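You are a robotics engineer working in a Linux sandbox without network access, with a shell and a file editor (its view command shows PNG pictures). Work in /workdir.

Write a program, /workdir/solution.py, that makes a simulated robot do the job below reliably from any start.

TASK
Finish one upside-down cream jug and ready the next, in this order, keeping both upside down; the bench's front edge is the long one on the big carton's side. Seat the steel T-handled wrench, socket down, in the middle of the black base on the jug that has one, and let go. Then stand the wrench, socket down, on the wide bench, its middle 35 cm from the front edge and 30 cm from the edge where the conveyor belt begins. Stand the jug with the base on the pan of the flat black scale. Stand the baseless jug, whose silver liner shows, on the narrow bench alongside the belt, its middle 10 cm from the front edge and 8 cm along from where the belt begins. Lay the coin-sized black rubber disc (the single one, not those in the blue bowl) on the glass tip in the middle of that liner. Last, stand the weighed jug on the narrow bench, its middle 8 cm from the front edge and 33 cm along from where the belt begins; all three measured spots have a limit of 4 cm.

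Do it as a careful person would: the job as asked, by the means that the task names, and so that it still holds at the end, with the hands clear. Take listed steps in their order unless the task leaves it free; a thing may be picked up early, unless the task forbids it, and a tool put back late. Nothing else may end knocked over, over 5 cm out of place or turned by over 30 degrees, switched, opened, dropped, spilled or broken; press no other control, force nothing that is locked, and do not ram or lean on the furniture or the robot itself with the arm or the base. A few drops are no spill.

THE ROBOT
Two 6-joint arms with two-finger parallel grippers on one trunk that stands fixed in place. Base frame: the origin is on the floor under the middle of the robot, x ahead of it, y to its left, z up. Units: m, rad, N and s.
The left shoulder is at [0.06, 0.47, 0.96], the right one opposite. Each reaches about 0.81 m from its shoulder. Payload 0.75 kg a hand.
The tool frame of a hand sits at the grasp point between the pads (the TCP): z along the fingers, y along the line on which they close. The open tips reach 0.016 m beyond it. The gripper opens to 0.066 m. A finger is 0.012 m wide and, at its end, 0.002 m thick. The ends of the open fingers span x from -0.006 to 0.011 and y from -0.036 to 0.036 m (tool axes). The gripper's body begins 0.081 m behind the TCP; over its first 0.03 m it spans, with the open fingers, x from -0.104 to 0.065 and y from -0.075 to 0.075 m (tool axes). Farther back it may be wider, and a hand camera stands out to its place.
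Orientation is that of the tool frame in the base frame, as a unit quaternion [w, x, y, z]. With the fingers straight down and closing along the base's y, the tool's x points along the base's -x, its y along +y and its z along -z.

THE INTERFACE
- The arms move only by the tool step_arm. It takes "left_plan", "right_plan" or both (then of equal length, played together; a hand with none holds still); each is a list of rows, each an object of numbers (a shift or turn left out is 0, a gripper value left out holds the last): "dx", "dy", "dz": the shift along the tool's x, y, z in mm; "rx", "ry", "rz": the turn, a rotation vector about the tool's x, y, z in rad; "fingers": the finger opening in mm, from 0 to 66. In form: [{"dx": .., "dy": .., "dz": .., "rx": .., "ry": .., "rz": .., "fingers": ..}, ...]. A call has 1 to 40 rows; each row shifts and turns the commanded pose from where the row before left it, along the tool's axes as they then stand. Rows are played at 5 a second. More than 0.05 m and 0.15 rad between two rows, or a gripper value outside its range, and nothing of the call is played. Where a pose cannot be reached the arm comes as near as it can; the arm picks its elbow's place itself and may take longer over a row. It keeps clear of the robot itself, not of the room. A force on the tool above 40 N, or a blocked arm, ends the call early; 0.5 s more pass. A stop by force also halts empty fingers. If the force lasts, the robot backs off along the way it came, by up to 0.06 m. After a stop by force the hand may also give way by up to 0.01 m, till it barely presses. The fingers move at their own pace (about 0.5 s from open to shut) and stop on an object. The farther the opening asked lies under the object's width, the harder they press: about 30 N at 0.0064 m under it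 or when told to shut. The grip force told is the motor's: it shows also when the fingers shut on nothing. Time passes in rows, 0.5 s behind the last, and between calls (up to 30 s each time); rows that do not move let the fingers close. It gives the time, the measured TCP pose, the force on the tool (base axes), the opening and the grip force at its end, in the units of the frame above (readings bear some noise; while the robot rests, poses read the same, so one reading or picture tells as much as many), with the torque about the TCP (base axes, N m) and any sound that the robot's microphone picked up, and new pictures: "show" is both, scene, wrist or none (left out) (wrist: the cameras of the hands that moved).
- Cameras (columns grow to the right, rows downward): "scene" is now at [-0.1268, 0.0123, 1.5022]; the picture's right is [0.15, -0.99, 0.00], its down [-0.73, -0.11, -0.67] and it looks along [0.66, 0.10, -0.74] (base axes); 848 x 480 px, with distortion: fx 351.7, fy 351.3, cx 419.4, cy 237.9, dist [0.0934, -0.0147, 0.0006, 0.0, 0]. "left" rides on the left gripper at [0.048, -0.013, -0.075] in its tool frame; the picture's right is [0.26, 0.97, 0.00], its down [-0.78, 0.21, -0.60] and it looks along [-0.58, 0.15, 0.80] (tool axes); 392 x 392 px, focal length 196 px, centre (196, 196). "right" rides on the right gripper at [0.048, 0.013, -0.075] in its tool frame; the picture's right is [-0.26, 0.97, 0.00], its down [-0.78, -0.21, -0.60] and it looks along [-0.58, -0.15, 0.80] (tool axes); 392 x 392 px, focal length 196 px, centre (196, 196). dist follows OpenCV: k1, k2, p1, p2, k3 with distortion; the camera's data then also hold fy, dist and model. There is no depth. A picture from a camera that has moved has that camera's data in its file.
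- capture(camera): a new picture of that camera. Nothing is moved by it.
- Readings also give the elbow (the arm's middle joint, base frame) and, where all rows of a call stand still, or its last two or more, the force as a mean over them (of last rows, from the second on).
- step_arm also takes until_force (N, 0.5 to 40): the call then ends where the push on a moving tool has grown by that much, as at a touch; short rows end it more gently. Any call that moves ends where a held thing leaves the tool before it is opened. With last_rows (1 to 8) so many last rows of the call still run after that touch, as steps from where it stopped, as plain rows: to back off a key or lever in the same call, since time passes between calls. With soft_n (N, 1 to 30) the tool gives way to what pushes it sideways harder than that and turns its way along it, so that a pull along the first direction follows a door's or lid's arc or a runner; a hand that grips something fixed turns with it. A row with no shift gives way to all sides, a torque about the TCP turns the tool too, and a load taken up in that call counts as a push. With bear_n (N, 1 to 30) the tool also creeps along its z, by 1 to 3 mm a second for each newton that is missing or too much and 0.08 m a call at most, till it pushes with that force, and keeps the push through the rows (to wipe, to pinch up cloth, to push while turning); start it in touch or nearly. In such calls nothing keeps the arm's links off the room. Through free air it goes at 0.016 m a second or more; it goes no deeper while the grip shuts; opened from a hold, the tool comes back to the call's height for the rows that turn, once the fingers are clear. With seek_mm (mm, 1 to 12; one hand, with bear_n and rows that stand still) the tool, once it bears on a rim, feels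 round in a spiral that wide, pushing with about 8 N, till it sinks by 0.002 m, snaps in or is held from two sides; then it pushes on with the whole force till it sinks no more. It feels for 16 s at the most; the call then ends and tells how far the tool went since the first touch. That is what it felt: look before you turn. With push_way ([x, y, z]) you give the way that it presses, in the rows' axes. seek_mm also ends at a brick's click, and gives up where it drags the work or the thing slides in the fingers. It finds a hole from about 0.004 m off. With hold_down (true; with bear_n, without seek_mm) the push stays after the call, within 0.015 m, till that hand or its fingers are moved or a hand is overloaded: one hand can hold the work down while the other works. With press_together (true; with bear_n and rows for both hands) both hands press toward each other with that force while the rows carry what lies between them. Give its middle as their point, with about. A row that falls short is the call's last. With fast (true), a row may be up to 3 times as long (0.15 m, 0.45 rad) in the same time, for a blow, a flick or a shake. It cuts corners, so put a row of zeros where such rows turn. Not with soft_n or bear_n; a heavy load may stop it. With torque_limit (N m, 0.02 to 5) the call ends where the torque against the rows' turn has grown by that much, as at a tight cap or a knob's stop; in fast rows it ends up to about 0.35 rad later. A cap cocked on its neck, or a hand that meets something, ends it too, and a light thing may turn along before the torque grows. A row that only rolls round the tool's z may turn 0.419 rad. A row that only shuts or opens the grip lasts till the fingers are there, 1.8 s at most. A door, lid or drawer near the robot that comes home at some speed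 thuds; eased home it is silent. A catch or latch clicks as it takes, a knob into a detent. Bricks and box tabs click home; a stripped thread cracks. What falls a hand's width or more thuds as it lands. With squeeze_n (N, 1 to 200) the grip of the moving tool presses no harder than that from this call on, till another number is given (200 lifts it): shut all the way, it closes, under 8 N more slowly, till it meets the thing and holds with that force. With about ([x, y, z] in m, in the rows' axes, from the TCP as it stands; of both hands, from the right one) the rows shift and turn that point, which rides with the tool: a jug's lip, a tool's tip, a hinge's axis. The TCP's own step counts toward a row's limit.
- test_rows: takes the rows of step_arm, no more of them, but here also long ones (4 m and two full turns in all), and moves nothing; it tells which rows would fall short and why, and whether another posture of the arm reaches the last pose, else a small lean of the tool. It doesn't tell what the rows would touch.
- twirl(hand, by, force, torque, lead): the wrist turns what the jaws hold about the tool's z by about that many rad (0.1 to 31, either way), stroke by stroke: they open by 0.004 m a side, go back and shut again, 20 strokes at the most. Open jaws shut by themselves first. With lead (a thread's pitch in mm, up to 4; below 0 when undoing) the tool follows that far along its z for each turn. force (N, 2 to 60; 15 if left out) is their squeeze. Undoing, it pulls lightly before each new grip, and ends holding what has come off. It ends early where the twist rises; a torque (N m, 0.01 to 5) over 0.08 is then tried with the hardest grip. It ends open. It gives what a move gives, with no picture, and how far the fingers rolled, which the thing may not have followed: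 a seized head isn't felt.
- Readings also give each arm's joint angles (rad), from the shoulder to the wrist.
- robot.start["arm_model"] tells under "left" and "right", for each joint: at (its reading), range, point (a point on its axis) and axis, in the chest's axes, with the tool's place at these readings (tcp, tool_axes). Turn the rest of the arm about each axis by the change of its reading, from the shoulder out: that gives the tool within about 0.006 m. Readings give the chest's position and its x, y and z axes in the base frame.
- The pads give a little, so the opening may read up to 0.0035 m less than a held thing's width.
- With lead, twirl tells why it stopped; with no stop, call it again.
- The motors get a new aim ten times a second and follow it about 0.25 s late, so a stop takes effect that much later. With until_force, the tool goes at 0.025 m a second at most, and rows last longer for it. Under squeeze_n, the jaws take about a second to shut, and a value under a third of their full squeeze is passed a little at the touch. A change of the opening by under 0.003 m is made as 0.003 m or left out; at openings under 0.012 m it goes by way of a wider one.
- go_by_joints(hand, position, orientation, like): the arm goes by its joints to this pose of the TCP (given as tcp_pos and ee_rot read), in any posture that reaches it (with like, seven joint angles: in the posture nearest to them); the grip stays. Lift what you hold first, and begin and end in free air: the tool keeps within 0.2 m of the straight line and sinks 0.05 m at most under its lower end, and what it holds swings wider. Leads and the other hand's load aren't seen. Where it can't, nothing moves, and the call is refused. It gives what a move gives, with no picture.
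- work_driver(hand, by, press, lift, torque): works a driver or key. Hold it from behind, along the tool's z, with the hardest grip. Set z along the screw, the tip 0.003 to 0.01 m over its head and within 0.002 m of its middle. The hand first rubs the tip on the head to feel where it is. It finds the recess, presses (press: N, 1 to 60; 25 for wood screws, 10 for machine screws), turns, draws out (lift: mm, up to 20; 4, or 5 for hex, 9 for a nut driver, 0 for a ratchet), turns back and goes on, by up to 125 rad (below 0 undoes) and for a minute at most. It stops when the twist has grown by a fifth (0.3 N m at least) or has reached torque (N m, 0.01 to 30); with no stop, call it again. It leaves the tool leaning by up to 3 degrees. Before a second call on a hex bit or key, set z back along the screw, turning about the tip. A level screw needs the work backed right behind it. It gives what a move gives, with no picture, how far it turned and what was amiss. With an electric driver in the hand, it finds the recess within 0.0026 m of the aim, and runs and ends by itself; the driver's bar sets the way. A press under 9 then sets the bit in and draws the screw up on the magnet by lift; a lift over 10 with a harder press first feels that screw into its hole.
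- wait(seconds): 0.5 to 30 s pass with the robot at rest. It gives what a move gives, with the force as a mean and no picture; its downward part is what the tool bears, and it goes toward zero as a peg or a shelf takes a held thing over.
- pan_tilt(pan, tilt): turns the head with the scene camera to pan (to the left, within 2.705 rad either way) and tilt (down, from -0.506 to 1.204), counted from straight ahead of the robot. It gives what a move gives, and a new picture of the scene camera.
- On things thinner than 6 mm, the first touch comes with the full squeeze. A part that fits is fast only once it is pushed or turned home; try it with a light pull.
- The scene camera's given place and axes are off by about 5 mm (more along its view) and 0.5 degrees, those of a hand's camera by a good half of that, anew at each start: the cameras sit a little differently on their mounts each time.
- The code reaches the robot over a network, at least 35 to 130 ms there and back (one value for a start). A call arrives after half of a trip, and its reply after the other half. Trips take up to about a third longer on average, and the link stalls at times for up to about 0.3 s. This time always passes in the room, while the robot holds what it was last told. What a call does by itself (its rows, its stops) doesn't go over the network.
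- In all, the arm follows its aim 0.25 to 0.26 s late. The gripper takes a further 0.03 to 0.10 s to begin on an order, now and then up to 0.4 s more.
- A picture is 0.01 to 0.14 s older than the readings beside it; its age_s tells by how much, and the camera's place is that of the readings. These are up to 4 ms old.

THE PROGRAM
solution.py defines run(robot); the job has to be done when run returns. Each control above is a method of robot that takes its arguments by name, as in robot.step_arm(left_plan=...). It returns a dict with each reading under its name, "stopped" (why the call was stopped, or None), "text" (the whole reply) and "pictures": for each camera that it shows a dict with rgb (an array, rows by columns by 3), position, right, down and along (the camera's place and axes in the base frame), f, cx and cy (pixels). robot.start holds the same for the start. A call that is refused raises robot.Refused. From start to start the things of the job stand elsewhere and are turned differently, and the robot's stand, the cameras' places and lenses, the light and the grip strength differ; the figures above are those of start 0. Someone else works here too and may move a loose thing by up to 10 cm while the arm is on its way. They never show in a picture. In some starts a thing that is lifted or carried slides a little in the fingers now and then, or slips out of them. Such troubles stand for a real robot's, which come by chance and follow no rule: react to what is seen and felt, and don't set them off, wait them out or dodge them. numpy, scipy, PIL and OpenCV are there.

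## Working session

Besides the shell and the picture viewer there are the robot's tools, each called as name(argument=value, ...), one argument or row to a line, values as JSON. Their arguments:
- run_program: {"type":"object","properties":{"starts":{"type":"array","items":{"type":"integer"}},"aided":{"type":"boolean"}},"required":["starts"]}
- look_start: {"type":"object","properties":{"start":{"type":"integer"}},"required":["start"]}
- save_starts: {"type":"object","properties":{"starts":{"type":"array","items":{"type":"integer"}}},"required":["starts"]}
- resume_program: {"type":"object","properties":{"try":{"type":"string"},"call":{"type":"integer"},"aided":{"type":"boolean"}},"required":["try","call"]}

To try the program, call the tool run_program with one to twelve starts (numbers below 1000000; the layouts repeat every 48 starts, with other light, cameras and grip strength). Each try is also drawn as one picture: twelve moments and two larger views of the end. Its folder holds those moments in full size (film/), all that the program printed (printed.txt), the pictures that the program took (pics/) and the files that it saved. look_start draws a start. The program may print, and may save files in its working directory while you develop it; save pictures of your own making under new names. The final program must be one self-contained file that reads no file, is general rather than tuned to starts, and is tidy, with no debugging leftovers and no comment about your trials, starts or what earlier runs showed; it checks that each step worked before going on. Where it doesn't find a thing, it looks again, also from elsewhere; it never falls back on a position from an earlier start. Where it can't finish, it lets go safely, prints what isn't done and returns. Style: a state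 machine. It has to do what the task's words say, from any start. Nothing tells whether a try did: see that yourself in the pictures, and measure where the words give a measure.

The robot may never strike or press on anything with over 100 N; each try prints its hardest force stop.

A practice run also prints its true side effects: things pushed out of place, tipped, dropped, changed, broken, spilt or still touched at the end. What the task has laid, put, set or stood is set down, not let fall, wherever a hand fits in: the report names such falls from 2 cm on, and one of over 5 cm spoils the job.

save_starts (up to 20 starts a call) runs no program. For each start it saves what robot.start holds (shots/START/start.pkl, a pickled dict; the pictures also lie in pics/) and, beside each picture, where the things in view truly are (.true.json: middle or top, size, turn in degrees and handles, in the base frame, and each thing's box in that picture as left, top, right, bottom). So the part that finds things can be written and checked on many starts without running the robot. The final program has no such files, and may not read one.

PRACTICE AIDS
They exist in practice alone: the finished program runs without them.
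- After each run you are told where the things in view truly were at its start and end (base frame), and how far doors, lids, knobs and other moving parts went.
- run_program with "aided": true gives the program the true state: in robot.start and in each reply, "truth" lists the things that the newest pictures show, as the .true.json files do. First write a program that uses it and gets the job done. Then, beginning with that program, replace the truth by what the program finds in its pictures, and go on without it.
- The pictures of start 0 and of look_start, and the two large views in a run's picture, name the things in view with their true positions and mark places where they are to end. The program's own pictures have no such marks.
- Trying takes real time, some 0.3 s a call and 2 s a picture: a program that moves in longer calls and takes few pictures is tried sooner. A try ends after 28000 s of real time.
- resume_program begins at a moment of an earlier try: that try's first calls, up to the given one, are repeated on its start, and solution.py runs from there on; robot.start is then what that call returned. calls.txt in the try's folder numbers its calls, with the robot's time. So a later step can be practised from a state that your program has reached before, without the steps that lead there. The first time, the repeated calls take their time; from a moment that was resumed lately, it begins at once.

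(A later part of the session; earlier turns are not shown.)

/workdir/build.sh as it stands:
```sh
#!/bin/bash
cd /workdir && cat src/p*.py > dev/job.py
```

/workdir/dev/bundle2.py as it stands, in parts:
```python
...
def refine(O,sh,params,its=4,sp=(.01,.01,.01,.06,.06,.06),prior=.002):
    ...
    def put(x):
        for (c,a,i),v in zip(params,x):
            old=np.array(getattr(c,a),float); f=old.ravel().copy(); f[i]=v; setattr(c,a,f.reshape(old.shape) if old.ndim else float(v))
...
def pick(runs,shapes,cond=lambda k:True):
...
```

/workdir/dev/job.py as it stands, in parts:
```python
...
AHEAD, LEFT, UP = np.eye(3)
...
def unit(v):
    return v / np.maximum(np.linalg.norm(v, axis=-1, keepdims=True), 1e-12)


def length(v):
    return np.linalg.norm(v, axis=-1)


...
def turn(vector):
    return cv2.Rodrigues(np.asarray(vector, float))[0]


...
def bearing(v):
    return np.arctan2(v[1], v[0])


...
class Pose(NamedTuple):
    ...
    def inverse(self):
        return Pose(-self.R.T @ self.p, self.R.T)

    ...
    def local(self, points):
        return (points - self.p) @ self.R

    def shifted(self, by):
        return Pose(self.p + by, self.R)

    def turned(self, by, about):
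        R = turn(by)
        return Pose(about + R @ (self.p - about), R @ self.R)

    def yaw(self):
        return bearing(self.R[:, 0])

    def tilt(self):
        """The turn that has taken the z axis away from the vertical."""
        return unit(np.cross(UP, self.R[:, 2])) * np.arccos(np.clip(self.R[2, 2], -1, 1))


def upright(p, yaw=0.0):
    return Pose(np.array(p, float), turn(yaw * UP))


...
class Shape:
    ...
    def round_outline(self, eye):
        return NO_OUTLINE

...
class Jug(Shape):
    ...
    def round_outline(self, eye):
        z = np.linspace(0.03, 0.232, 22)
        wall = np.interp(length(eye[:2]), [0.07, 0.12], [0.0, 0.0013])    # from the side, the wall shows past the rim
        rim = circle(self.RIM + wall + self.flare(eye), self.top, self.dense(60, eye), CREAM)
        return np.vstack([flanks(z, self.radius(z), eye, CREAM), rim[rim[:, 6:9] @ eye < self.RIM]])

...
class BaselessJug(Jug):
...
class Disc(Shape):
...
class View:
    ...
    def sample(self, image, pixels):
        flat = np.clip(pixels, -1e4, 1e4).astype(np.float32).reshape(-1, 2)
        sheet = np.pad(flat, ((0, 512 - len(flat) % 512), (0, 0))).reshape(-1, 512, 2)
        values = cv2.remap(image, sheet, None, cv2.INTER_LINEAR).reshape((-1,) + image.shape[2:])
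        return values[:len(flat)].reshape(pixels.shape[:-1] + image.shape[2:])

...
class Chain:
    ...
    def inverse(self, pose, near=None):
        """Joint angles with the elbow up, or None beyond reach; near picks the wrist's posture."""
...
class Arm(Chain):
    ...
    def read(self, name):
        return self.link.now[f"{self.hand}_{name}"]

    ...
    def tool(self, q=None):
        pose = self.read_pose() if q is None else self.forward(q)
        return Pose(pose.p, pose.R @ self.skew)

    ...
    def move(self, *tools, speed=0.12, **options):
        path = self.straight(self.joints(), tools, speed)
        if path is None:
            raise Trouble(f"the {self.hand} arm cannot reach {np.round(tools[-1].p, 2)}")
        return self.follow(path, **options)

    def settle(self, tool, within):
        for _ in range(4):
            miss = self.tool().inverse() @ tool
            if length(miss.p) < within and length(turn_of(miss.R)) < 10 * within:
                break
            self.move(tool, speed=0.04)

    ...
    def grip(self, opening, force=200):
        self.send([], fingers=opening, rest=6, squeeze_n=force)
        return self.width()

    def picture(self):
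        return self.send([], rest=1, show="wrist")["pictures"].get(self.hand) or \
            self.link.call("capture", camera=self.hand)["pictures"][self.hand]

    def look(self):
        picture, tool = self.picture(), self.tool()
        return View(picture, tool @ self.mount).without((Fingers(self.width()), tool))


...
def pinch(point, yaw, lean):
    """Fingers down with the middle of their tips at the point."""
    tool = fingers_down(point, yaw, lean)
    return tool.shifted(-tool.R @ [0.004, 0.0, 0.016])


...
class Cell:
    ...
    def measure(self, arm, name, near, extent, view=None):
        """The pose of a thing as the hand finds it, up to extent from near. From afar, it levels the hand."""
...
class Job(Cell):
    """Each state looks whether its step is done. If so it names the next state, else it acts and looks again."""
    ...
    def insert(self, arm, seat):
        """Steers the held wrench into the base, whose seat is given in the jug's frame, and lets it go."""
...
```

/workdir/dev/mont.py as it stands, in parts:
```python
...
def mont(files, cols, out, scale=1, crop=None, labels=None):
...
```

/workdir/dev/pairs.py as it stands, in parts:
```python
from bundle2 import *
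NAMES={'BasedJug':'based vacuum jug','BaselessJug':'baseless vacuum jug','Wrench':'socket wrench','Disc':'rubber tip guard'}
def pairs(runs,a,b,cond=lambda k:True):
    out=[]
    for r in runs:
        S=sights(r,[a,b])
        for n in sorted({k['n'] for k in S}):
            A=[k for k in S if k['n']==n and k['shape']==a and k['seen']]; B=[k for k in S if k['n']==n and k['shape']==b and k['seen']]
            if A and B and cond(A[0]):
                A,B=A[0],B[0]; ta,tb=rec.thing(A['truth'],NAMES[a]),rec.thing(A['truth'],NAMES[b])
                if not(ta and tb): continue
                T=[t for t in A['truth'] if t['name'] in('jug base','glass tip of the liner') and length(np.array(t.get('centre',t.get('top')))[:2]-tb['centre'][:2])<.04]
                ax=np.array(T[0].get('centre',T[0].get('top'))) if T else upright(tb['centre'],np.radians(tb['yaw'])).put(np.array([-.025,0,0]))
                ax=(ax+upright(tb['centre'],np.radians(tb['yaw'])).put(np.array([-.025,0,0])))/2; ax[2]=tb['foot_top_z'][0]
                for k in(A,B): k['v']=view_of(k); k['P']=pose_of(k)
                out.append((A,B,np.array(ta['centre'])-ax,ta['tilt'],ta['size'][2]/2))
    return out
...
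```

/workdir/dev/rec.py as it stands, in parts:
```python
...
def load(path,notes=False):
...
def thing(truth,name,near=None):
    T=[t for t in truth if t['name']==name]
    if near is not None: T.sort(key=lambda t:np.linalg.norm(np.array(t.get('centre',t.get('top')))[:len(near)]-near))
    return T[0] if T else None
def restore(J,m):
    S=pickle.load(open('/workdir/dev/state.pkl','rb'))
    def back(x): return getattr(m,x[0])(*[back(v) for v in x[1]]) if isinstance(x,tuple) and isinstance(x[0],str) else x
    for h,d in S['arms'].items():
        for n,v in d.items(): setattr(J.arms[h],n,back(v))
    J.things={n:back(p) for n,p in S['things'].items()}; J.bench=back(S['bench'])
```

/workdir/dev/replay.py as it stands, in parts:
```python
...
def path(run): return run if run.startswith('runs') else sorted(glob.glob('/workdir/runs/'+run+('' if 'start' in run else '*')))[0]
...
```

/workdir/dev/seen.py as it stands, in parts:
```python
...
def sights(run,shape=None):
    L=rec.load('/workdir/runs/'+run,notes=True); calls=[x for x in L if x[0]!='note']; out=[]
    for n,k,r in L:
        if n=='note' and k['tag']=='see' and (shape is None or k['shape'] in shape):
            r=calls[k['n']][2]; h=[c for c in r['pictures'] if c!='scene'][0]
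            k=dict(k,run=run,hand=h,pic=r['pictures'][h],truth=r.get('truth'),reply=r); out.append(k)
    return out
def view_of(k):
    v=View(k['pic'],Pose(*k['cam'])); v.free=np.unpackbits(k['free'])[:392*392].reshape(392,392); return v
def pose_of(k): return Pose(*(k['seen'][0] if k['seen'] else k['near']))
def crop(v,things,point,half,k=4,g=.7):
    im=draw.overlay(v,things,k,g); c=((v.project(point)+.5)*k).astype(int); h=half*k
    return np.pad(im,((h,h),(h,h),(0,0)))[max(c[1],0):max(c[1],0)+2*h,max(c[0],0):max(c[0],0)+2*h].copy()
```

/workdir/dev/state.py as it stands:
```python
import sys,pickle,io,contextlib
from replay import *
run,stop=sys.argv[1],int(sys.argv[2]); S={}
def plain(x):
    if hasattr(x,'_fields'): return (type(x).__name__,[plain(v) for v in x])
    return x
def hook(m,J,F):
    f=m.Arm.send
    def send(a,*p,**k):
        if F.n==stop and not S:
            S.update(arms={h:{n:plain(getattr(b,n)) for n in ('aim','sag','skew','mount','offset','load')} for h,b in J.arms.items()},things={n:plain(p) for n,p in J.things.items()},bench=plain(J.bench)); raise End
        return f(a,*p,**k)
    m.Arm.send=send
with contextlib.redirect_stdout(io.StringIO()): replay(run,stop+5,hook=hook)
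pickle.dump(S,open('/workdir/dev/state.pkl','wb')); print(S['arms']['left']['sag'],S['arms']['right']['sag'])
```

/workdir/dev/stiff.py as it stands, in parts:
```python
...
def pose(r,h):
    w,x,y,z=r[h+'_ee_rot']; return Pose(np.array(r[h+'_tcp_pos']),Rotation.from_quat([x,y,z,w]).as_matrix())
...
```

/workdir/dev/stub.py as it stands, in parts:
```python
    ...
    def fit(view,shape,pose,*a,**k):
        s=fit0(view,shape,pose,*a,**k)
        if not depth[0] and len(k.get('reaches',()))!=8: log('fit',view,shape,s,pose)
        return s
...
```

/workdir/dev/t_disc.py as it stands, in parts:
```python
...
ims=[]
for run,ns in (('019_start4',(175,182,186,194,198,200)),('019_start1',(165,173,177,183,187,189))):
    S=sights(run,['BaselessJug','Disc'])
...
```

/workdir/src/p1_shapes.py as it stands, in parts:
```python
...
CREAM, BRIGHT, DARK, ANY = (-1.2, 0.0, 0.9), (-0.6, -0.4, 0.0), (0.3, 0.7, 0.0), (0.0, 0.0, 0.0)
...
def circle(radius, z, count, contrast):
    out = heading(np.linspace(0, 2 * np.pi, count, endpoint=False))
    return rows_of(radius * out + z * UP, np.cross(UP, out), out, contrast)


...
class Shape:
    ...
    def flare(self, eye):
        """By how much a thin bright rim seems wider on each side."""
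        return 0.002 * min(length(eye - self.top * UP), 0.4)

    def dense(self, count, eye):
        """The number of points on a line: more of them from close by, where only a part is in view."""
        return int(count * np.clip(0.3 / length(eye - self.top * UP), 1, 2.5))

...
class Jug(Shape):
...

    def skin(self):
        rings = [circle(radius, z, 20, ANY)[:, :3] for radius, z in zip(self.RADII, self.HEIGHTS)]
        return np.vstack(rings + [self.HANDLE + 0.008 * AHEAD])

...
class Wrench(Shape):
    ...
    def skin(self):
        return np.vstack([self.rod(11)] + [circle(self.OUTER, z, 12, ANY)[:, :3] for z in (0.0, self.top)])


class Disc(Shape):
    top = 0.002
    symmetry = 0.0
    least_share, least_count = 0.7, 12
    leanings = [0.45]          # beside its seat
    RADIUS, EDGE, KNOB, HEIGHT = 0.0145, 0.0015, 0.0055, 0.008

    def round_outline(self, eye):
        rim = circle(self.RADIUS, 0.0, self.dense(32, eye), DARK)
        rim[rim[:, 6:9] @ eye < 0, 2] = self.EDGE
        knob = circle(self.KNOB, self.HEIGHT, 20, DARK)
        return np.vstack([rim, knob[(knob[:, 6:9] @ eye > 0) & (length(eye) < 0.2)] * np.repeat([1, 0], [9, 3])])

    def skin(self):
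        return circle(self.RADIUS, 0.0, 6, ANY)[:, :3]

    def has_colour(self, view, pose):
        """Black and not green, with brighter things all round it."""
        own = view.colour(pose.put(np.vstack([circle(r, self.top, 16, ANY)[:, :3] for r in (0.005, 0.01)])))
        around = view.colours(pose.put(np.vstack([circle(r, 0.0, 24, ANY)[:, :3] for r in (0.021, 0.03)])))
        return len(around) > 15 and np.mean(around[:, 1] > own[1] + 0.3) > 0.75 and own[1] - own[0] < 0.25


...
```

View /workdir/view/a.png

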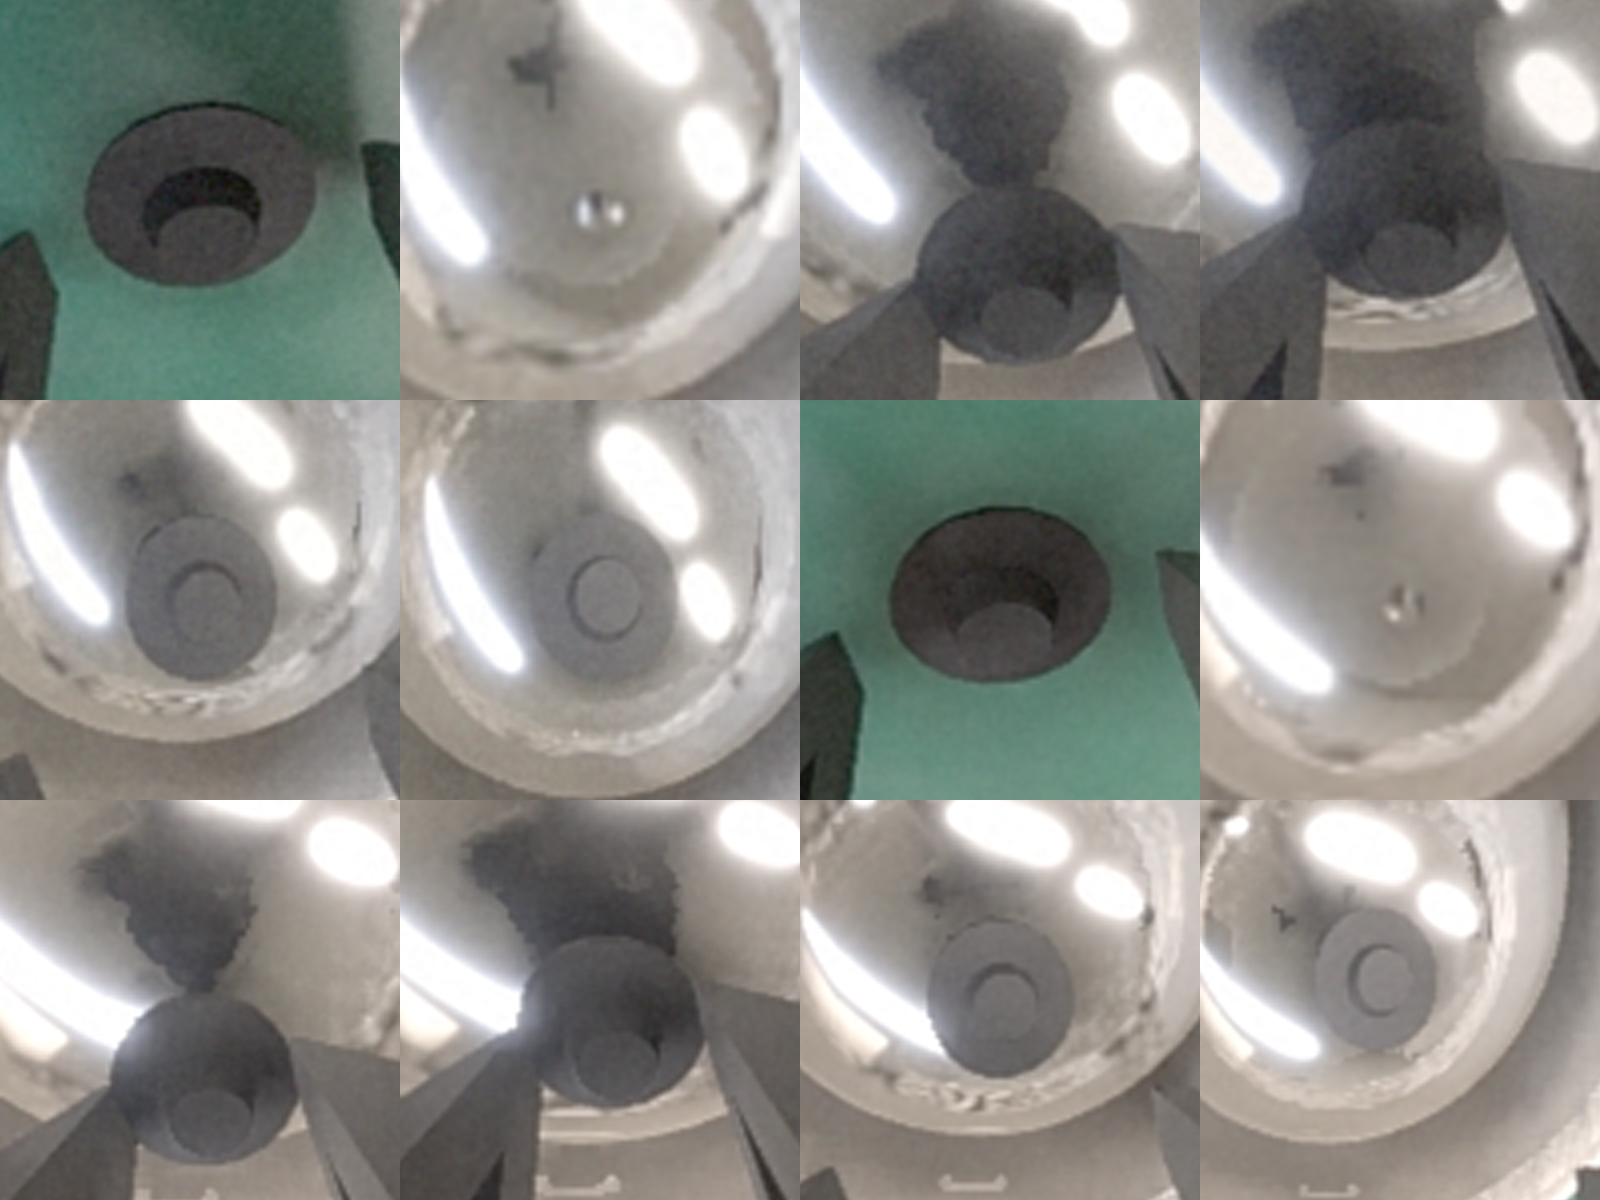

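```bash
cd /workdir && cat > dev/t_disc2.py <<'E'
from pairs import *
for run,n0,ns in (('019_start4',175,(182,184,186,188,194)),('019_start1',165,(173,175,177,183))):
    S=sights(run,['BaselessJug','Disc'])
    k=[k for k in S if k['n']==n0][-1]; v=view_of(k); D=fit(v,Disc(),pose_of(k),[.006,.006,.004,.04,.04,.05]).pose
    D=D.turned(-D.tilt(),D.p); inc=v.pose.inverse()@D
    print(run,'disc in cam',inc.p*1000)
    for n in ns:
        k=[k for k in S if k['n']==n][-1]; v=view_of(k)
        for sp in (.006,.02):
            f=fit(v,BaselessJug(),pose_of(k),[.006,.006,.006,sp,sp,.01]); f=fit(v,BaselessJug(),f.pose,[.006,.006,.006,sp,sp,.01],expected=f.pose.turned(-f.pose.tilt(),f.pose.put(.242*UP)),reaches=(3,2,1.5)); J=f.pose
            d=turn(-J.tilt())@((v.pose@inc).p-J.put(.223*UP))
            a=rec.thing(k['truth'],NAMES['Disc']); b=rec.thing(k['truth'],NAMES['BaselessJug'])
            T=[t for t in k['truth'] if t['name']=='glass tip of the liner' and length(np.array(t.get('centre',t.get('top')))[:2]-b['centre'][:2])<.04]
            ax=np.array(T[0].get('centre',T[0].get('top'))) if T else None
            ax2=upright(b['centre'],np.radians(b['yaw'])).put(np.array([-.025,0,0]))
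            t=np.array(a['centre'])-[*ax2[:2],.943+.004]
            print(n,'%.2f'%f.share,'est',d*1000,'true',t*1000,'err',(d-t)*1000,'tilt',np.degrees(J.tilt())[:2],'tip-axis',None if ax is None else (ax-ax2)[:2]*1000)
print(T,a)
E
./py dev/t_disc2.py
```

```text
019_start4 disc in cam [ -0.4 -24.1  99.3]
182 0.74 est [ -6.2 -56.9 160.3] true [ -7.6 -58.3 163. ] err [ 1.4  1.5 -2.7] tilt [-0.5 -0. ] tip-axis [ 0.4 -0.3]
182 0.75 est [ -4.7 -58.7 158.8] true [ -7.6 -58.3 163. ] err [ 2.9 -0.4 -4.2] tilt [-1.2 -0.4] tip-axis [ 0.4 -0.3]
184 0.35 est [-0.9  0.3 46.6] true [-4.6 -3.3 52. ] err [ 3.8  3.6 -5.4] tilt [ 0.2 -0. ] tip-axis [ 0.4 -0.3]
184 0.67 est [-3.7 -2.1 48.6] true [-4.6 -3.3 52. ] err [ 0.9  1.2 -3.4] tilt [0.5 0.1] tip-axis [ 0.4 -0.3]
186 0.56 est [-1.2 -0.9 15.5] true [-3.6 -1.3 20. ] err [ 2.4  0.5 -4.5] tilt [0.  0.1] tip-axis [ 0.4 -0.3]
186 0.56 est [-1.3 -0.9 15.5] true [-3.6 -1.3 20. ] err [ 2.4  0.5 -4.5] tilt [0.  0.2] tip-axis [ 0.4 -0.3]
188 0.59 est [-0.4 -1.5 14.4] true [-2.6 -2.3 19. ] err [ 2.2  0.8 -4.6] tilt [0.1 0.1] tip-axis [ 0.4 -0.3]
188 0.63 est [-0.5 -1.5 14.3] true [-2.6 -2.3 19. ] err [ 2.1  0.8 -4.7] tilt [0.2 0.2] tip-axis [ 0.4 -0.3]
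194 0.54 est [-2.6 -1.9  3.6] true [-2.6 -2.3  7. ] err [ 0.   0.5 -3.4] tilt [ 0.2 -0.1] tip-axis [ 0.4 -0.3]
194 0.55 est [-2.7 -1.5  3.6] true [-2.6 -2.3  7. ] err [-0.1  0.9 -3.4] tilt [0.6 0.1] tip-axis [ 0.4 -0.3]
019_start1 disc in cam [ -2.4 -21.1 104.4]
173 0.78 est [-12.7 -40.  158.9] true [-14.2 -39.3 162. ] err [ 1.5 -0.7 -3.1] tilt [-0.2  0.1] tip-axis [0.8 0.7]
173 0.76 est [-15.1 -40.9 158.4] true [-14.2 -39.3 162. ] err [-0.9 -1.6 -3.6] tilt [-0.4  0.8] tip-axis [0.8 0.7]
175 0.57 est [-0.6  2.9 47.1] true [-1.2  0.7 52. ] err [ 0.6  2.2 -4.9] tilt [-0.  -0.1] tip-axis [0.8 0.7]
175 0.54 est [-0.9  4.  47.7] true [-1.2  0.7 52. ] err [ 0.3  3.2 -4.3] tilt [0.9 0.7] tip-axis [0.8 0.7]
177 0.44 est [-2.2  1.  17.6] true [-3.2 -1.3 21. ] err [ 1.   2.3 -3.4] tilt [0.2 0. ] tip-axis [0.8 0.7]
177 0.45 est [-1.4  1.7 18.6] true [-3.2 -1.3 21. ] err [ 1.9  3.  -2.4] tilt [ 2.4 -1.2] tip-axis [0.8 0.7]
183 0.52 est [-2.1 -0.7  4.3] true [-3.2 -0.3  8. ] err [ 1.1 -0.4 -3.7] tilt [-0. -0.] tip-axis [0.8 0.7]
183 0.51 est [-3.1  0.2  5.7] true [-3.2 -0.3  8. ] err [ 0.1  0.4 -2.3] tilt [ 0.2 -1. ] tip-axis [0.8 0.7]
[{'name': 'glass tip of the liner', 'top': [0.384, 0.009, 0.943], 'size': [0.032, 0.032], 'yaw': -102.0}] {'name': 'rubber tip guard', 'centre': [0.38, 0.008, 0.955], 'size': [0.029, 0.029, 0.008], 'yaw': -99.0, 'tilt': 2, 'foot_top_z': [0.951, 0.96]}
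```

```bash
cd /workdir && cat > dev/t_disc3.py <<'E'
from pairs import *
import os
runs=[os.path.basename(r) for r in sorted(glob.glob('runs/01*')) if os.path.exists(r+'/out.txt') and 'H Disc 0' in open(r+'/out.txt').read()]
print(runs)
for r in runs:
    try: S=[k for k in sights(r,['Disc']) if k['seen'] and k['seen'][0][0][2]<.75 and k['how']=='find']
    except Exception as e: print(r,e); continue
    for k in S:
        v=view_of(k); P=pose_of(k); f=fit(v,Disc(),P,[.006,.006,.006,.04,.04,.05]); P=f.pose
        # half-level edge radius in the 8-bit picture
        rows=Disc().round_outline(P.local(v.pose.p)); rows=rows[rows[:,9:].any(1)]; px,n=v.lay(rows,P); st=np.arange(-4,4.01,.1)
        g=v.sample(v.rgb[...,1].astype(np.float32),px[:,None]+n[:,None]*st[:,None]).mean(0); lo,hi=g[:10].mean(),g[-10:].mean()
        gl=(g/255)**2.2; half=np.interp((lo+hi)/2,g[25:60],st[25:60]); hl=np.interp((gl[:10].mean()+gl[-10:].mean())/2,gl[25:60],st[25:60])
        print(r,k['n'],'%.2f'%f.share,'dist %.0f'%(1000*length(P.p-v.pose.p)),'p',P.p*1000,'dir',unit(P.p-v.pose.p).round(2).tolist(),'levels %.0f %.0f half %.2f lin %.2f'%(lo,hi,half,hl))
E
./py dev/t_disc3.py
```

```text
['017_start1', '019_start1', '019_start4']
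019_start1 157 1.00 dist 238 p [ 372.6 -164.3  715.2] dir [0.35, 0.28, -0.89] levels 54 118 half 0.17 lin 0.33
019_start1 159 0.93 dist 160 p [ 373.  -167.3  718. ] dir [0.47, 0.3, -0.83] levels 42 92 half 0.13 lin 0.32
019_start1 162 0.89 dist 113 p [ 372.6 -167.6  719.3] dir [0.54, 0.36, -0.76] levels 25 67 half 0.22 lin 0.44
019_start1 165 0.90 dist 107 p [ 372.  -167.8  719.8] dir [0.56, 0.37, -0.74] levels 23 60 half 0.23 lin 0.44
019_start4 168 1.00 dist 236 p [ 381.9 -211.5  713. ] dir [0.14, 0.36, -0.92] levels 50 105 half 0.17 lin 0.34
019_start4 170 0.97 dist 158 p [ 380.7 -209.7  716.2] dir [0.21, 0.48, -0.85] levels 44 89 half 0.17 lin 0.35
019_start4 173 0.87 dist 106 p [ 379.2 -210.3  719.7] dir [0.25, 0.58, -0.78] levels 25 58 half 0.25 lin 0.46
019_start4 175 0.82 dist 102 p [ 379.3 -210.2  720.2] dir [0.27, 0.59, -0.77] levels 27 58 half 0.19 lin 0.36
```

```bash
cd /workdir && cat > dev/t_disc4.py <<'E'
from pairs import *
ims=[]
for run,n0,ns in (('019_start4',175,(175,182,194)),('019_start1',165,(165,173,183))):
    S=sights(run,['BaselessJug','Disc'])
    k=[k for k in S if k['n']==n0][-1]; v=view_of(k); D=fit(v,Disc(),pose_of(k),[.006,.006,.004,.04,.04,.05]).pose
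    D=D.turned(-D.tilt(),D.p); inc=v.pose.inverse()@D
    for n in ns:
        k=[k for k in S if k['n']==n][-1]; v=view_of(k); v.free[:]=1; P=v.pose@inc
        ims.append(crop(v,[(Disc(),P)],P.p,38,8,.5))
    L=rec.load('runs/'+run)
    for n in range(n0-1,n0+8):
        r=L[n][2]; t=rec.thing(r.get('truth',[]),NAMES['Disc']); h='right' if run[-1]=='4' else 'left'
        print(n,np.array(r[h+'_tcp_pos'])*1000,r[h+'_gripper_width'],t and (t['centre'],t['tilt'],t['size'],t['foot_top_z']))
mont(ims,3,'/workdir/view/a.png')
E
./py dev/t_disc4.py
```

```text
174 [ 379.6 -210.4  739.5] 0.0415 ([0.38, -0.21, 0.724], 0, [0.029, 0.029, 0.008], [0.72, 0.728])
175 [ 379.7 -210.4  739.4] 0.0415 ([0.38, -0.21, 0.724], 0, [0.029, 0.029, 0.008], [0.72, 0.728])
176 [ 379.5 -210.5  739.7] 0.0417 ([0.38, -0.21, 0.724], 0, [0.029, 0.029, 0.008], [0.72, 0.728])
177 [ 378.  -208.9  740.3] 0.0243 ([0.379, -0.208, 0.727], 1, [0.029, 0.029, 0.008], [0.722, 0.731])
178 [ 377.  -209.5  769.5] 0.0243 ([0.378, -0.21, 0.756], 1, [0.029, 0.029, 0.008], [0.751, 0.76])
179 [ 378.6 -210.   769.5] 0.0243 ([0.38, -0.21, 0.756], 1, [0.029, 0.029, 0.008], [0.751, 0.76])
180 [ 402.3  -87.1 1125.9] 0.0243 ([0.405, -0.093, 1.11], 3, [0.029, 0.029, 0.008], [1.105, 1.115])
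181 [ 403.3  -85.7 1126.1] 0.0243 ([0.406, -0.092, 1.11], 2, [0.029, 0.029, 0.008], [1.106, 1.115])
182 [ 403.3  -85.5 1126.3] 0.0243 ([0.406, -0.092, 1.11], 2, [0.029, 0.029, 0.008], [1.106, 1.115])
164 [ 277.2  518.5 1149.5] 0.0658 ([0.368, -0.162, 0.724], 0, [0.029, 0.029, 0.008], [0.72, 0.728])
165 [ 277.1  518.5 1149.5] 0.0658 ([0.368, -0.162, 0.724], 0, [0.029, 0.029, 0.008], [0.72, 0.728])
166 [ 277.   518.5 1149.5] 0.0658 ([0.368, -0.162, 0.724], 0, [0.029, 0.029, 0.008], [0.72, 0.728])
167 [ 277.   518.5 1149.6] 0.0658 ([0.368, -0.162, 0.724], 0, [0.029, 0.029, 0.008], [0.72, 0.728])
168 [ 276.7  518.5 1149.9] 0.0658 ([0.366, -0.161, 0.725], 2, [0.029, 0.029, 0.008], [0.72, 0.729])
169 [ 276.6  518.5 1149.9] 0.0658 ([0.367, -0.161, 0.755], 2, [0.029, 0.029, 0.008], [0.751, 0.76])
170 [ 276.6  518.5 1150. ] 0.0658 ([0.368, -0.161, 0.755], 2, [0.029, 0.029, 0.008], [0.751, 0.76])
171 [ 276.2  518.5 1150.3] 0.0658 ([0.367, -0.059, 1.119], 3, [0.029, 0.029, 0.008], [1.114, 1.124])
172 [ 276.1  518.4 1150.1] 0.0658 ([0.369, -0.031, 1.109], 3, [0.029, 0.029, 0.008], [1.104, 1.114])
```

View /workdir/view/a.png

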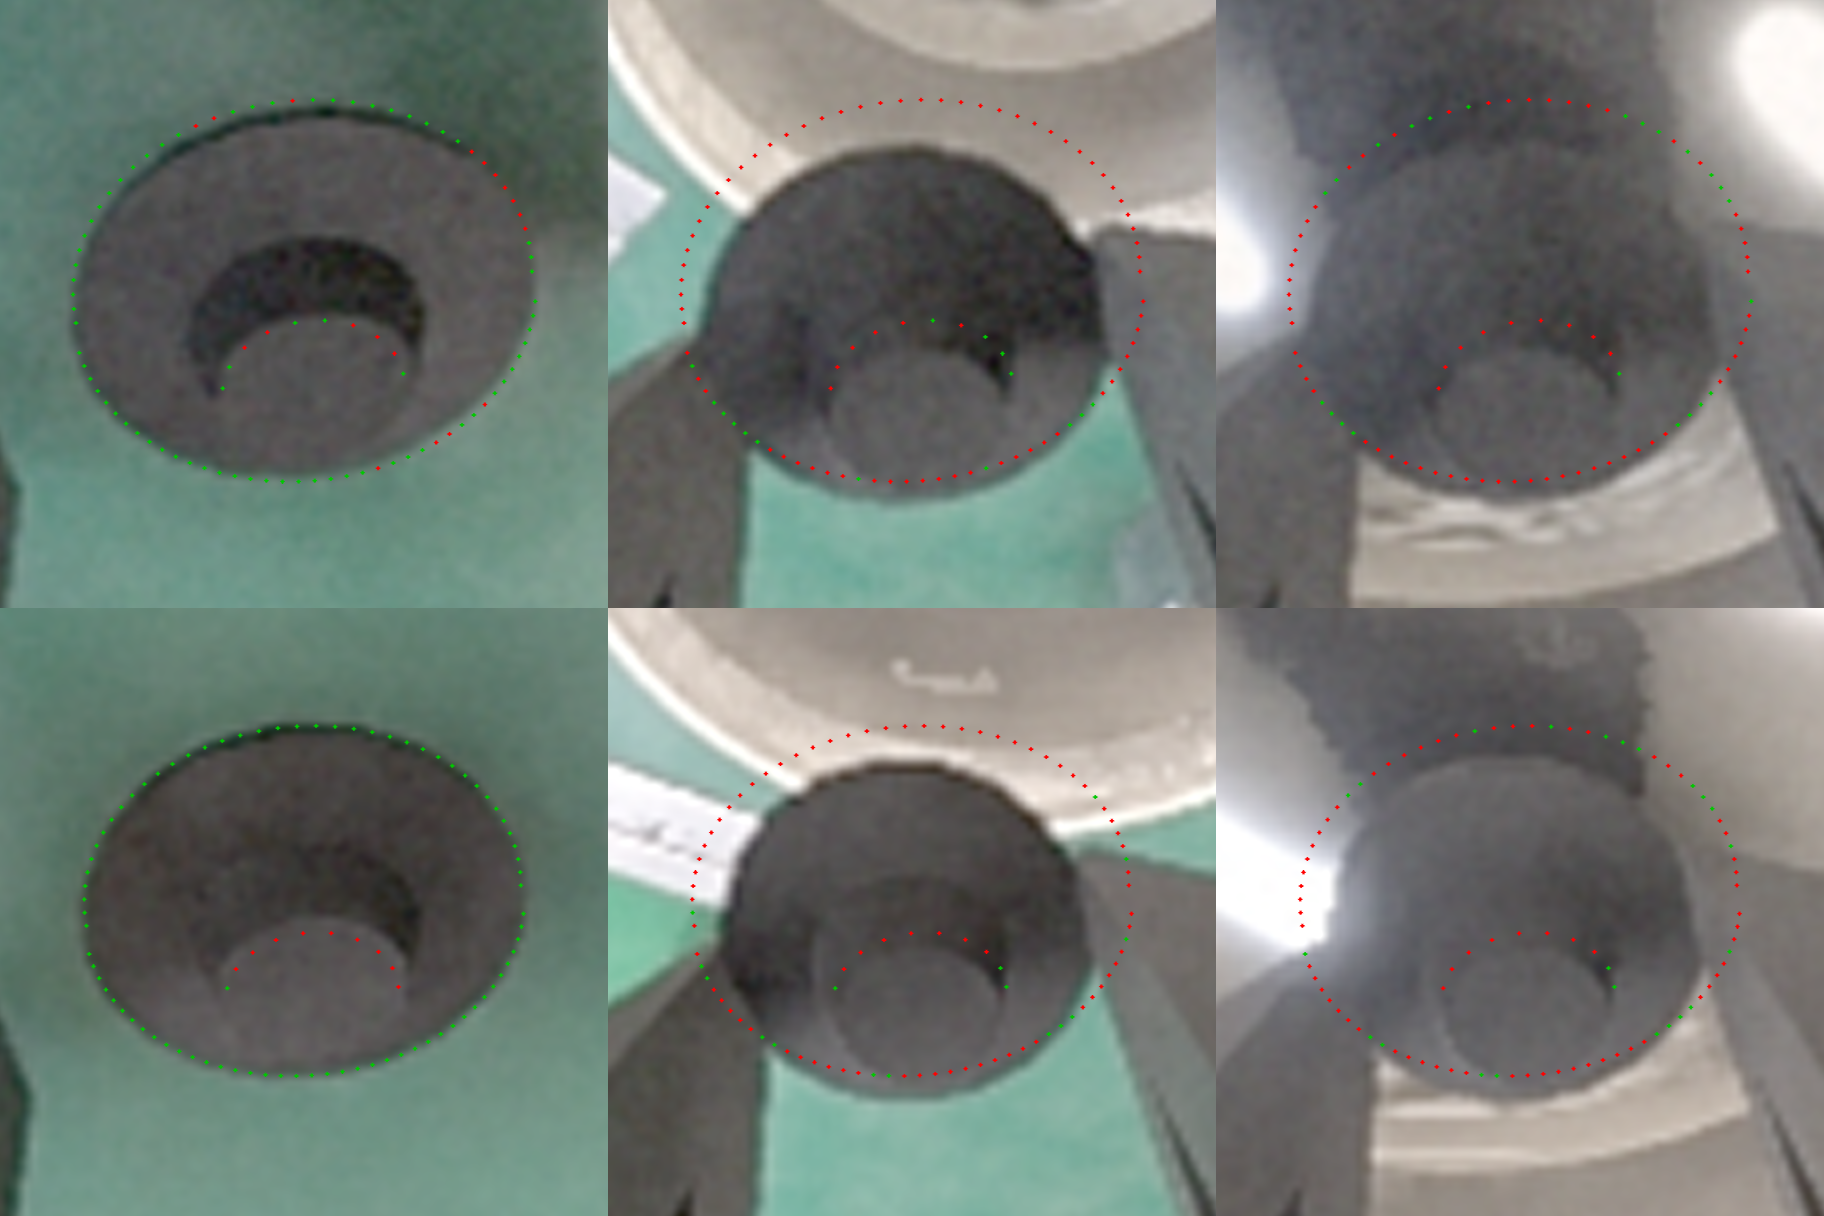

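```bash
cd /workdir && python3 - <<'E'
import re
p='src/p1_shapes.py'; s=open(p).read()
old=s[s.index('    RADIUS, EDGE, KNOB, HEIGHT = 0.0145'):s.index('    def skin(self):\n        return circle(self.RADIUS, 0.0, 6')]
new='''    RADIUS, EDGE, KNOB, HEIGHT = 0.0145, 0.0015, 0.0061, 0.008

    def __init__(self, squash=1.0):
        self.squash = squash   # of its width along y, between the fingers

    def round_outline(self, eye):
        rim = circle(self.RADIUS - self.flare(eye), 0.0, self.dense(32, eye), DARK)
        rim[rim[:, 6:9] @ eye < 0, 2] = self.EDGE
        knob = circle(self.KNOB, self.HEIGHT, 20, np.negative(DARK))
        rows = np.vstack([rim, knob[(knob[:, 6:9] @ eye > 0) & (length(eye) < 0.2)]])
        rows[:, [1, 4]] *= self.squash
        return rows

'''
open(p,'w').write(s.replace(old,new))
E
./build.sh; (time ./py dev/state.py 019_start4 172) 2>&1 | tail -5; cat dev/exp_disc.py | head -30
cat > dev/t_disc5.py <<'E'
from pairs import *
O=pick(['019_start1','019_start4'],['Disc'],lambda k:k['how']=='find' and k['seen'][0][0][2]<.75 and length(k['seen'][0][0]-k['cam'][0])<.2)
refine(O,Disc(),[(Disc,'KNOB',0),(Disc,'HEIGHT',0),(Disc,'EDGE',0)],its=5,sp=(.01,.01,.01,.02,.02,.02))
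for o in O: print(o['P'].p*1000,np.degrees(o['P'].tilt()))
E
./py dev/t_disc5.py
```

```text
[ 0.001  0.004  0.01  -0.002 -0.001 -0.002] [ 0.001 -0.     0.003  0.017  0.002 -0.018]

real	1m41.850s
user	1m40.738s
sys	0m0.535s
import sys; sys.path.insert(0,'/workdir/dev')
import numpy as np, rec
from job import *
np.set_printoptions(suppress=True,precision=1)
def run(robot):
    R=rec.Rec(robot); link=Link(R); arm=Arm(link,'right')
    def st(tag=''):
        arm.picture(); d=rec.thing(R.truth,'rubber tip guard'); t=rec.thing(R.truth,'glass tip of the liner')
        m=np.array(d['centre'])-t['top']-[0,0,.004]
        if tag: print(tag,m*1000,'tilt',d['tilt'],d['foot_top_z'],'w',arm.width(),arm.read('wrist_force'))
        return m
    def goto(g,n=6,tag=''):
        for i in range(n):
            m=st()
            e=np.array(g)/1000-m
            if np.abs(e[:2]).max()<.0006 and abs(e[2])<.0016: break
            arm.move(arm.tool().shifted(e),speed=.02)
        st(tag)
    arm.by_joints(arm.joints()-[0,.03,0,0,0,0])
    for off in OFFS:
        goto([*off,12],8,f'over {off}')
        arm.move(arm.tool().shifted([0,0,-.006]),speed=.02); st('  mid')
        arm.move(arm.tool().shifted([0,0,-.006]),speed=.02); st('  low')
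        if off is not OFFS[-1]: arm.move(arm.tool().shifted([0,0,.014]),speed=.02)
    arm.grip(.03); st('released')
OFFS=[(2,0),(0,3),(-4,0),(0,0)]
0 6 share 0.972 ['KNOB=5.88', 'HEIGHT=7.05', 'EDGE=1.07']
1 6 share 0.974 
2 6 share 0.974 
3 6 share 0.974 
4 6 share 0.974 ['KNOB=5.92', 'HEIGHT=7.08', 'EDGE=0.94']
[ 370.7 -168.8  722.4] [-0.1 -1.8  0. ]
[ 371.2 -168.5  721.5] [ 0.1 -2.3  0. ]
[ 370.9 -168.6  721.6] [-0.1 -1.8  0. ]
[ 379.6 -212.2  721. ] [-1.  -1.6  0. ]
[ 378.7 -211.5  721.7] [-2.5 -1.5  0. ]
[ 378.7 -211.4  722. ] [-2.5 -1.6  0. ]
```

```bash
cd /workdir && sed -i 's/RADIUS, EDGE, KNOB, HEIGHT = 0.0145, 0.0015, 0.0061, 0.008/RADIUS, EDGE, KNOB, HEIGHT = 0.0145, 0.0012, 0.0059, 0.0073/' src/p1_shapes.py && ./build.sh && cat > solution.py <<'E'
import sys; sys.path.insert(0,'/workdir/dev')
import numpy as np, rec, job, pickle
from job import *
np.set_printoptions(suppress=True,precision=1,linewidth=200)
def run(robot):
    R=rec.Rec(robot); J=Job(R); rec.restore(J,job); a=J.arms['right']; pose=J.things['disc'].shifted(a.offset); out=[]
    def tr():
        d=rec.thing(R.truth,'rubber tip guard'); return np.array(d['centre'])*1000,d['tilt']
    for h,force in ((.006,5),(.0045,2),(.003,5),(.0015,5),(.0005,2),(-.0005,5),(.0015,1),(.0015,10)):
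        hold=pinch(h*UP,bearing(a.tool().R[:,2])-pose.yaw(),.3)
        try:
            for _ in range(3):
                pose=J.measure(a,'disc',pose,.008); a.settle(pose@hold,.0008)
            v0=a.look(); pose=J.measure(a,'disc',pose,.008,v0); t0=a.tool(); d0=tr(); n0=R.n
            got=pose.local(t0.put(np.array([.004,0,.016])))*1000
            w=a.grip(0,force); a.picture(); t1=a.tool(); d1=tr()
            a.move(a.tool().shifted(.015*UP),speed=.03); v1=a.look(); t2=a.tool(); d2=tr()
            print(h,force,'tips',got,'w %.1f'%(w*1000),'grip: hand',(t1.p-t0.p)*1000,'disc',d1[0]-d0[0],d1[1],'lift rel',d2[0]-d0[0]-(t2.p-t0.p)*1000,d2[1],'n',n0,R.n)
            out.append((n0,R.n,tuple(t0.inverse()@pose),w,tuple(a.mount)))
            a.move(t1.shifted(.001*UP),speed=.03); a.grip(.042); a.move(a.tool().shifted(.008*UP),speed=.03)
        except Trouble as t: print(h,t)
    pickle.dump(out,open('out.pkl','wb'))
E
```

```text
(no output)
```

resume_program(
  try="019_start4",
  call=172,
  aided=true,
)

```text
start 4: the program ran to its end; ended at 429 s after 50 calls; force stops 6, the hardest at 45 N; side effects: tip guard is still touched; picture: runs/021_start4/film.png
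truly, at the start (base frame, m): socket wrench middle [0.388, -0.288, 0.756], turned -136.0 degrees; jug base middle [0.378, -0.122, 0.96], turned 78.0 degrees; based vacuum jug middle [0.383, -0.098, 0.841], turned 78.0 degrees; baseless vacuum jug middle [0.454, 0.11, 0.841], turned 180.0 degrees; rubber tip guard middle [0.38, -0.21, 0.724], turned -90.0 degrees; glass tip of the liner top [0.479, 0.11, 0.943], turned 60.0 degrees; jug base middle [0.459, -0.45, 0.896], turned -52.0 degrees; jug base middle [0.461, -0.45, 0.878], turned 80.0 degrees; jug base middle [0.461, -0.45, 0.86], turned -171.0 degrees; jug base middle [0.46, -0.45, 0.842], turned 35.0 degrees; jug lid middle [0.379, -0.119, 0.729], turned to 0.0 degrees (shut 0.0, open 70.0); jug base middle [0.461, -0.45, 0.824], turned 156.0 degrees; jug base middle [0.46, -0.45, 0.806], turned 62.0 degrees; jug lid middle [0.476, 0.11, 0.729], turned to 0.0 degrees (shut 0.0, open 70.0)
truly, at the end (base frame, m): socket wrench middle [0.645, 0.338, 0.756], turned -122.0 degrees; jug base middle [0.535, -0.169, 0.978], turned 77.0 degrees; end bench top [0.73, 0.8, 0.72], turned -90.0 degrees; based vacuum jug middle [0.541, -0.145, 0.859], turned 77.0 degrees; baseless vacuum jug middle [0.389, -0.038, 0.841], turned -170.0 degrees; rubber tip guard middle [0.381, -0.201, 0.723], turned -97.0 degrees; glass tip of the liner top [0.414, -0.034, 0.943], turned 70.0 degrees; jug lid middle [0.536, -0.166, 0.747], turned to 0.0 degrees (shut 0.0, open 70.0); kitchen scale middle [0.55, -0.2, 0.729], turned 0.0 degrees; kitchen scale tare button middle [0.605, -0.286, 0.739], slid to -0.0 (shut 0.0, open 0.002); jug base middle [0.46, -0.449, 0.752], turned 172.0 degrees; jug base middle [0.46, -0.45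, 0.734], turned -157.0 degrees; jug base middle [0.459, -0.45, 0.77], turned 9.0 degrees; jug base middle [0.46, -0.45, 0.788], turned -36.0 degrees; jug base middle [0.46, -0.45, 0.806], turned 62.0 degrees; jug base middle [0.461, -0.45, 0.824], turned 156.0 degrees
truly, parts that move: jug lid turns from 0 (shut) to 70 (open) degrees: 0 at the start, 0 to 0 on the way, 0 at the end; jug lid turns from 0 (shut) to 70 (open) degrees: 0 at the start, 0 to 0 on the way, 0 at the end; jug lid turns from 0 (shut) to 70 (open) degrees: 0 at the start, 0 to 0 on the way, 0 at the end; jug lid turns from 0 (shut) to 70 (open) degrees: 0 at the start, 0 to 0 on the way, 0 at the end; mains switch turns from 0 (shut) to 90 (open) degrees: 90 at the start, 90 to 90 on the way, 90 at the end; jug lid turns from 0 (shut) to 70 (open) degrees: 0 at the start, 0 to 0 on the way, 0 at the end; jug lid turns from 0 (shut) to 70 (open) degrees: 0 at the start, 0 to 0 on the way, 0 at the end; jug lid turns from 0 (shut) to 70 (open) degrees: 0 at the start, 0 to 0 on the way, 0 at the end
0.006 5 tips [-0.4 -1.   5.6] w 0.0 grip: hand [-0.3  0.5  3.2] disc [-1.  3.  0.] 0 lift rel [ -0.2   2.9 -16.5] 0 n 13 17
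0.0045 the right arm was stopped: stopped in row 4 (right hand): the held thing left the tool; the commanded pose is now the measured one
0.003 the right arm was stopped: stopped in row 2 (right hand): the force on the tool passed its limit at 40 N (the readings are from after the stop); the commanded pose is now the measured one
0.0015 the right arm was stopped: stopped in row 3 (right hand): the force on the tool passed its limit at 45 N (the readings are from after the stop); the commanded pose is now the measured one
0.0005 the right arm was stopped: stopped in row 3 (right hand): the force on the tool passed its limit at 40 N (the readings are from after the stop); the commanded pose is now the measured one
-0.0005 the right arm was stopped: stopped in row 3 (right hand): the force on the tool passed its limit at 40 N (the readings are from after the stop); the commanded pose is now the measured one
0.0015 the right arm was stopped: stopped in row 3 (right hand): the force on the tool passed its limit at 40 N (the readings are from after the stop); the commanded pose is now the measured one
0.0015 the right arm was stopped: stopped in row 2 (right hand): the force on the tool passed its limit at 40 N (the readings are from after the stop); the commanded pose is now the measured one
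```

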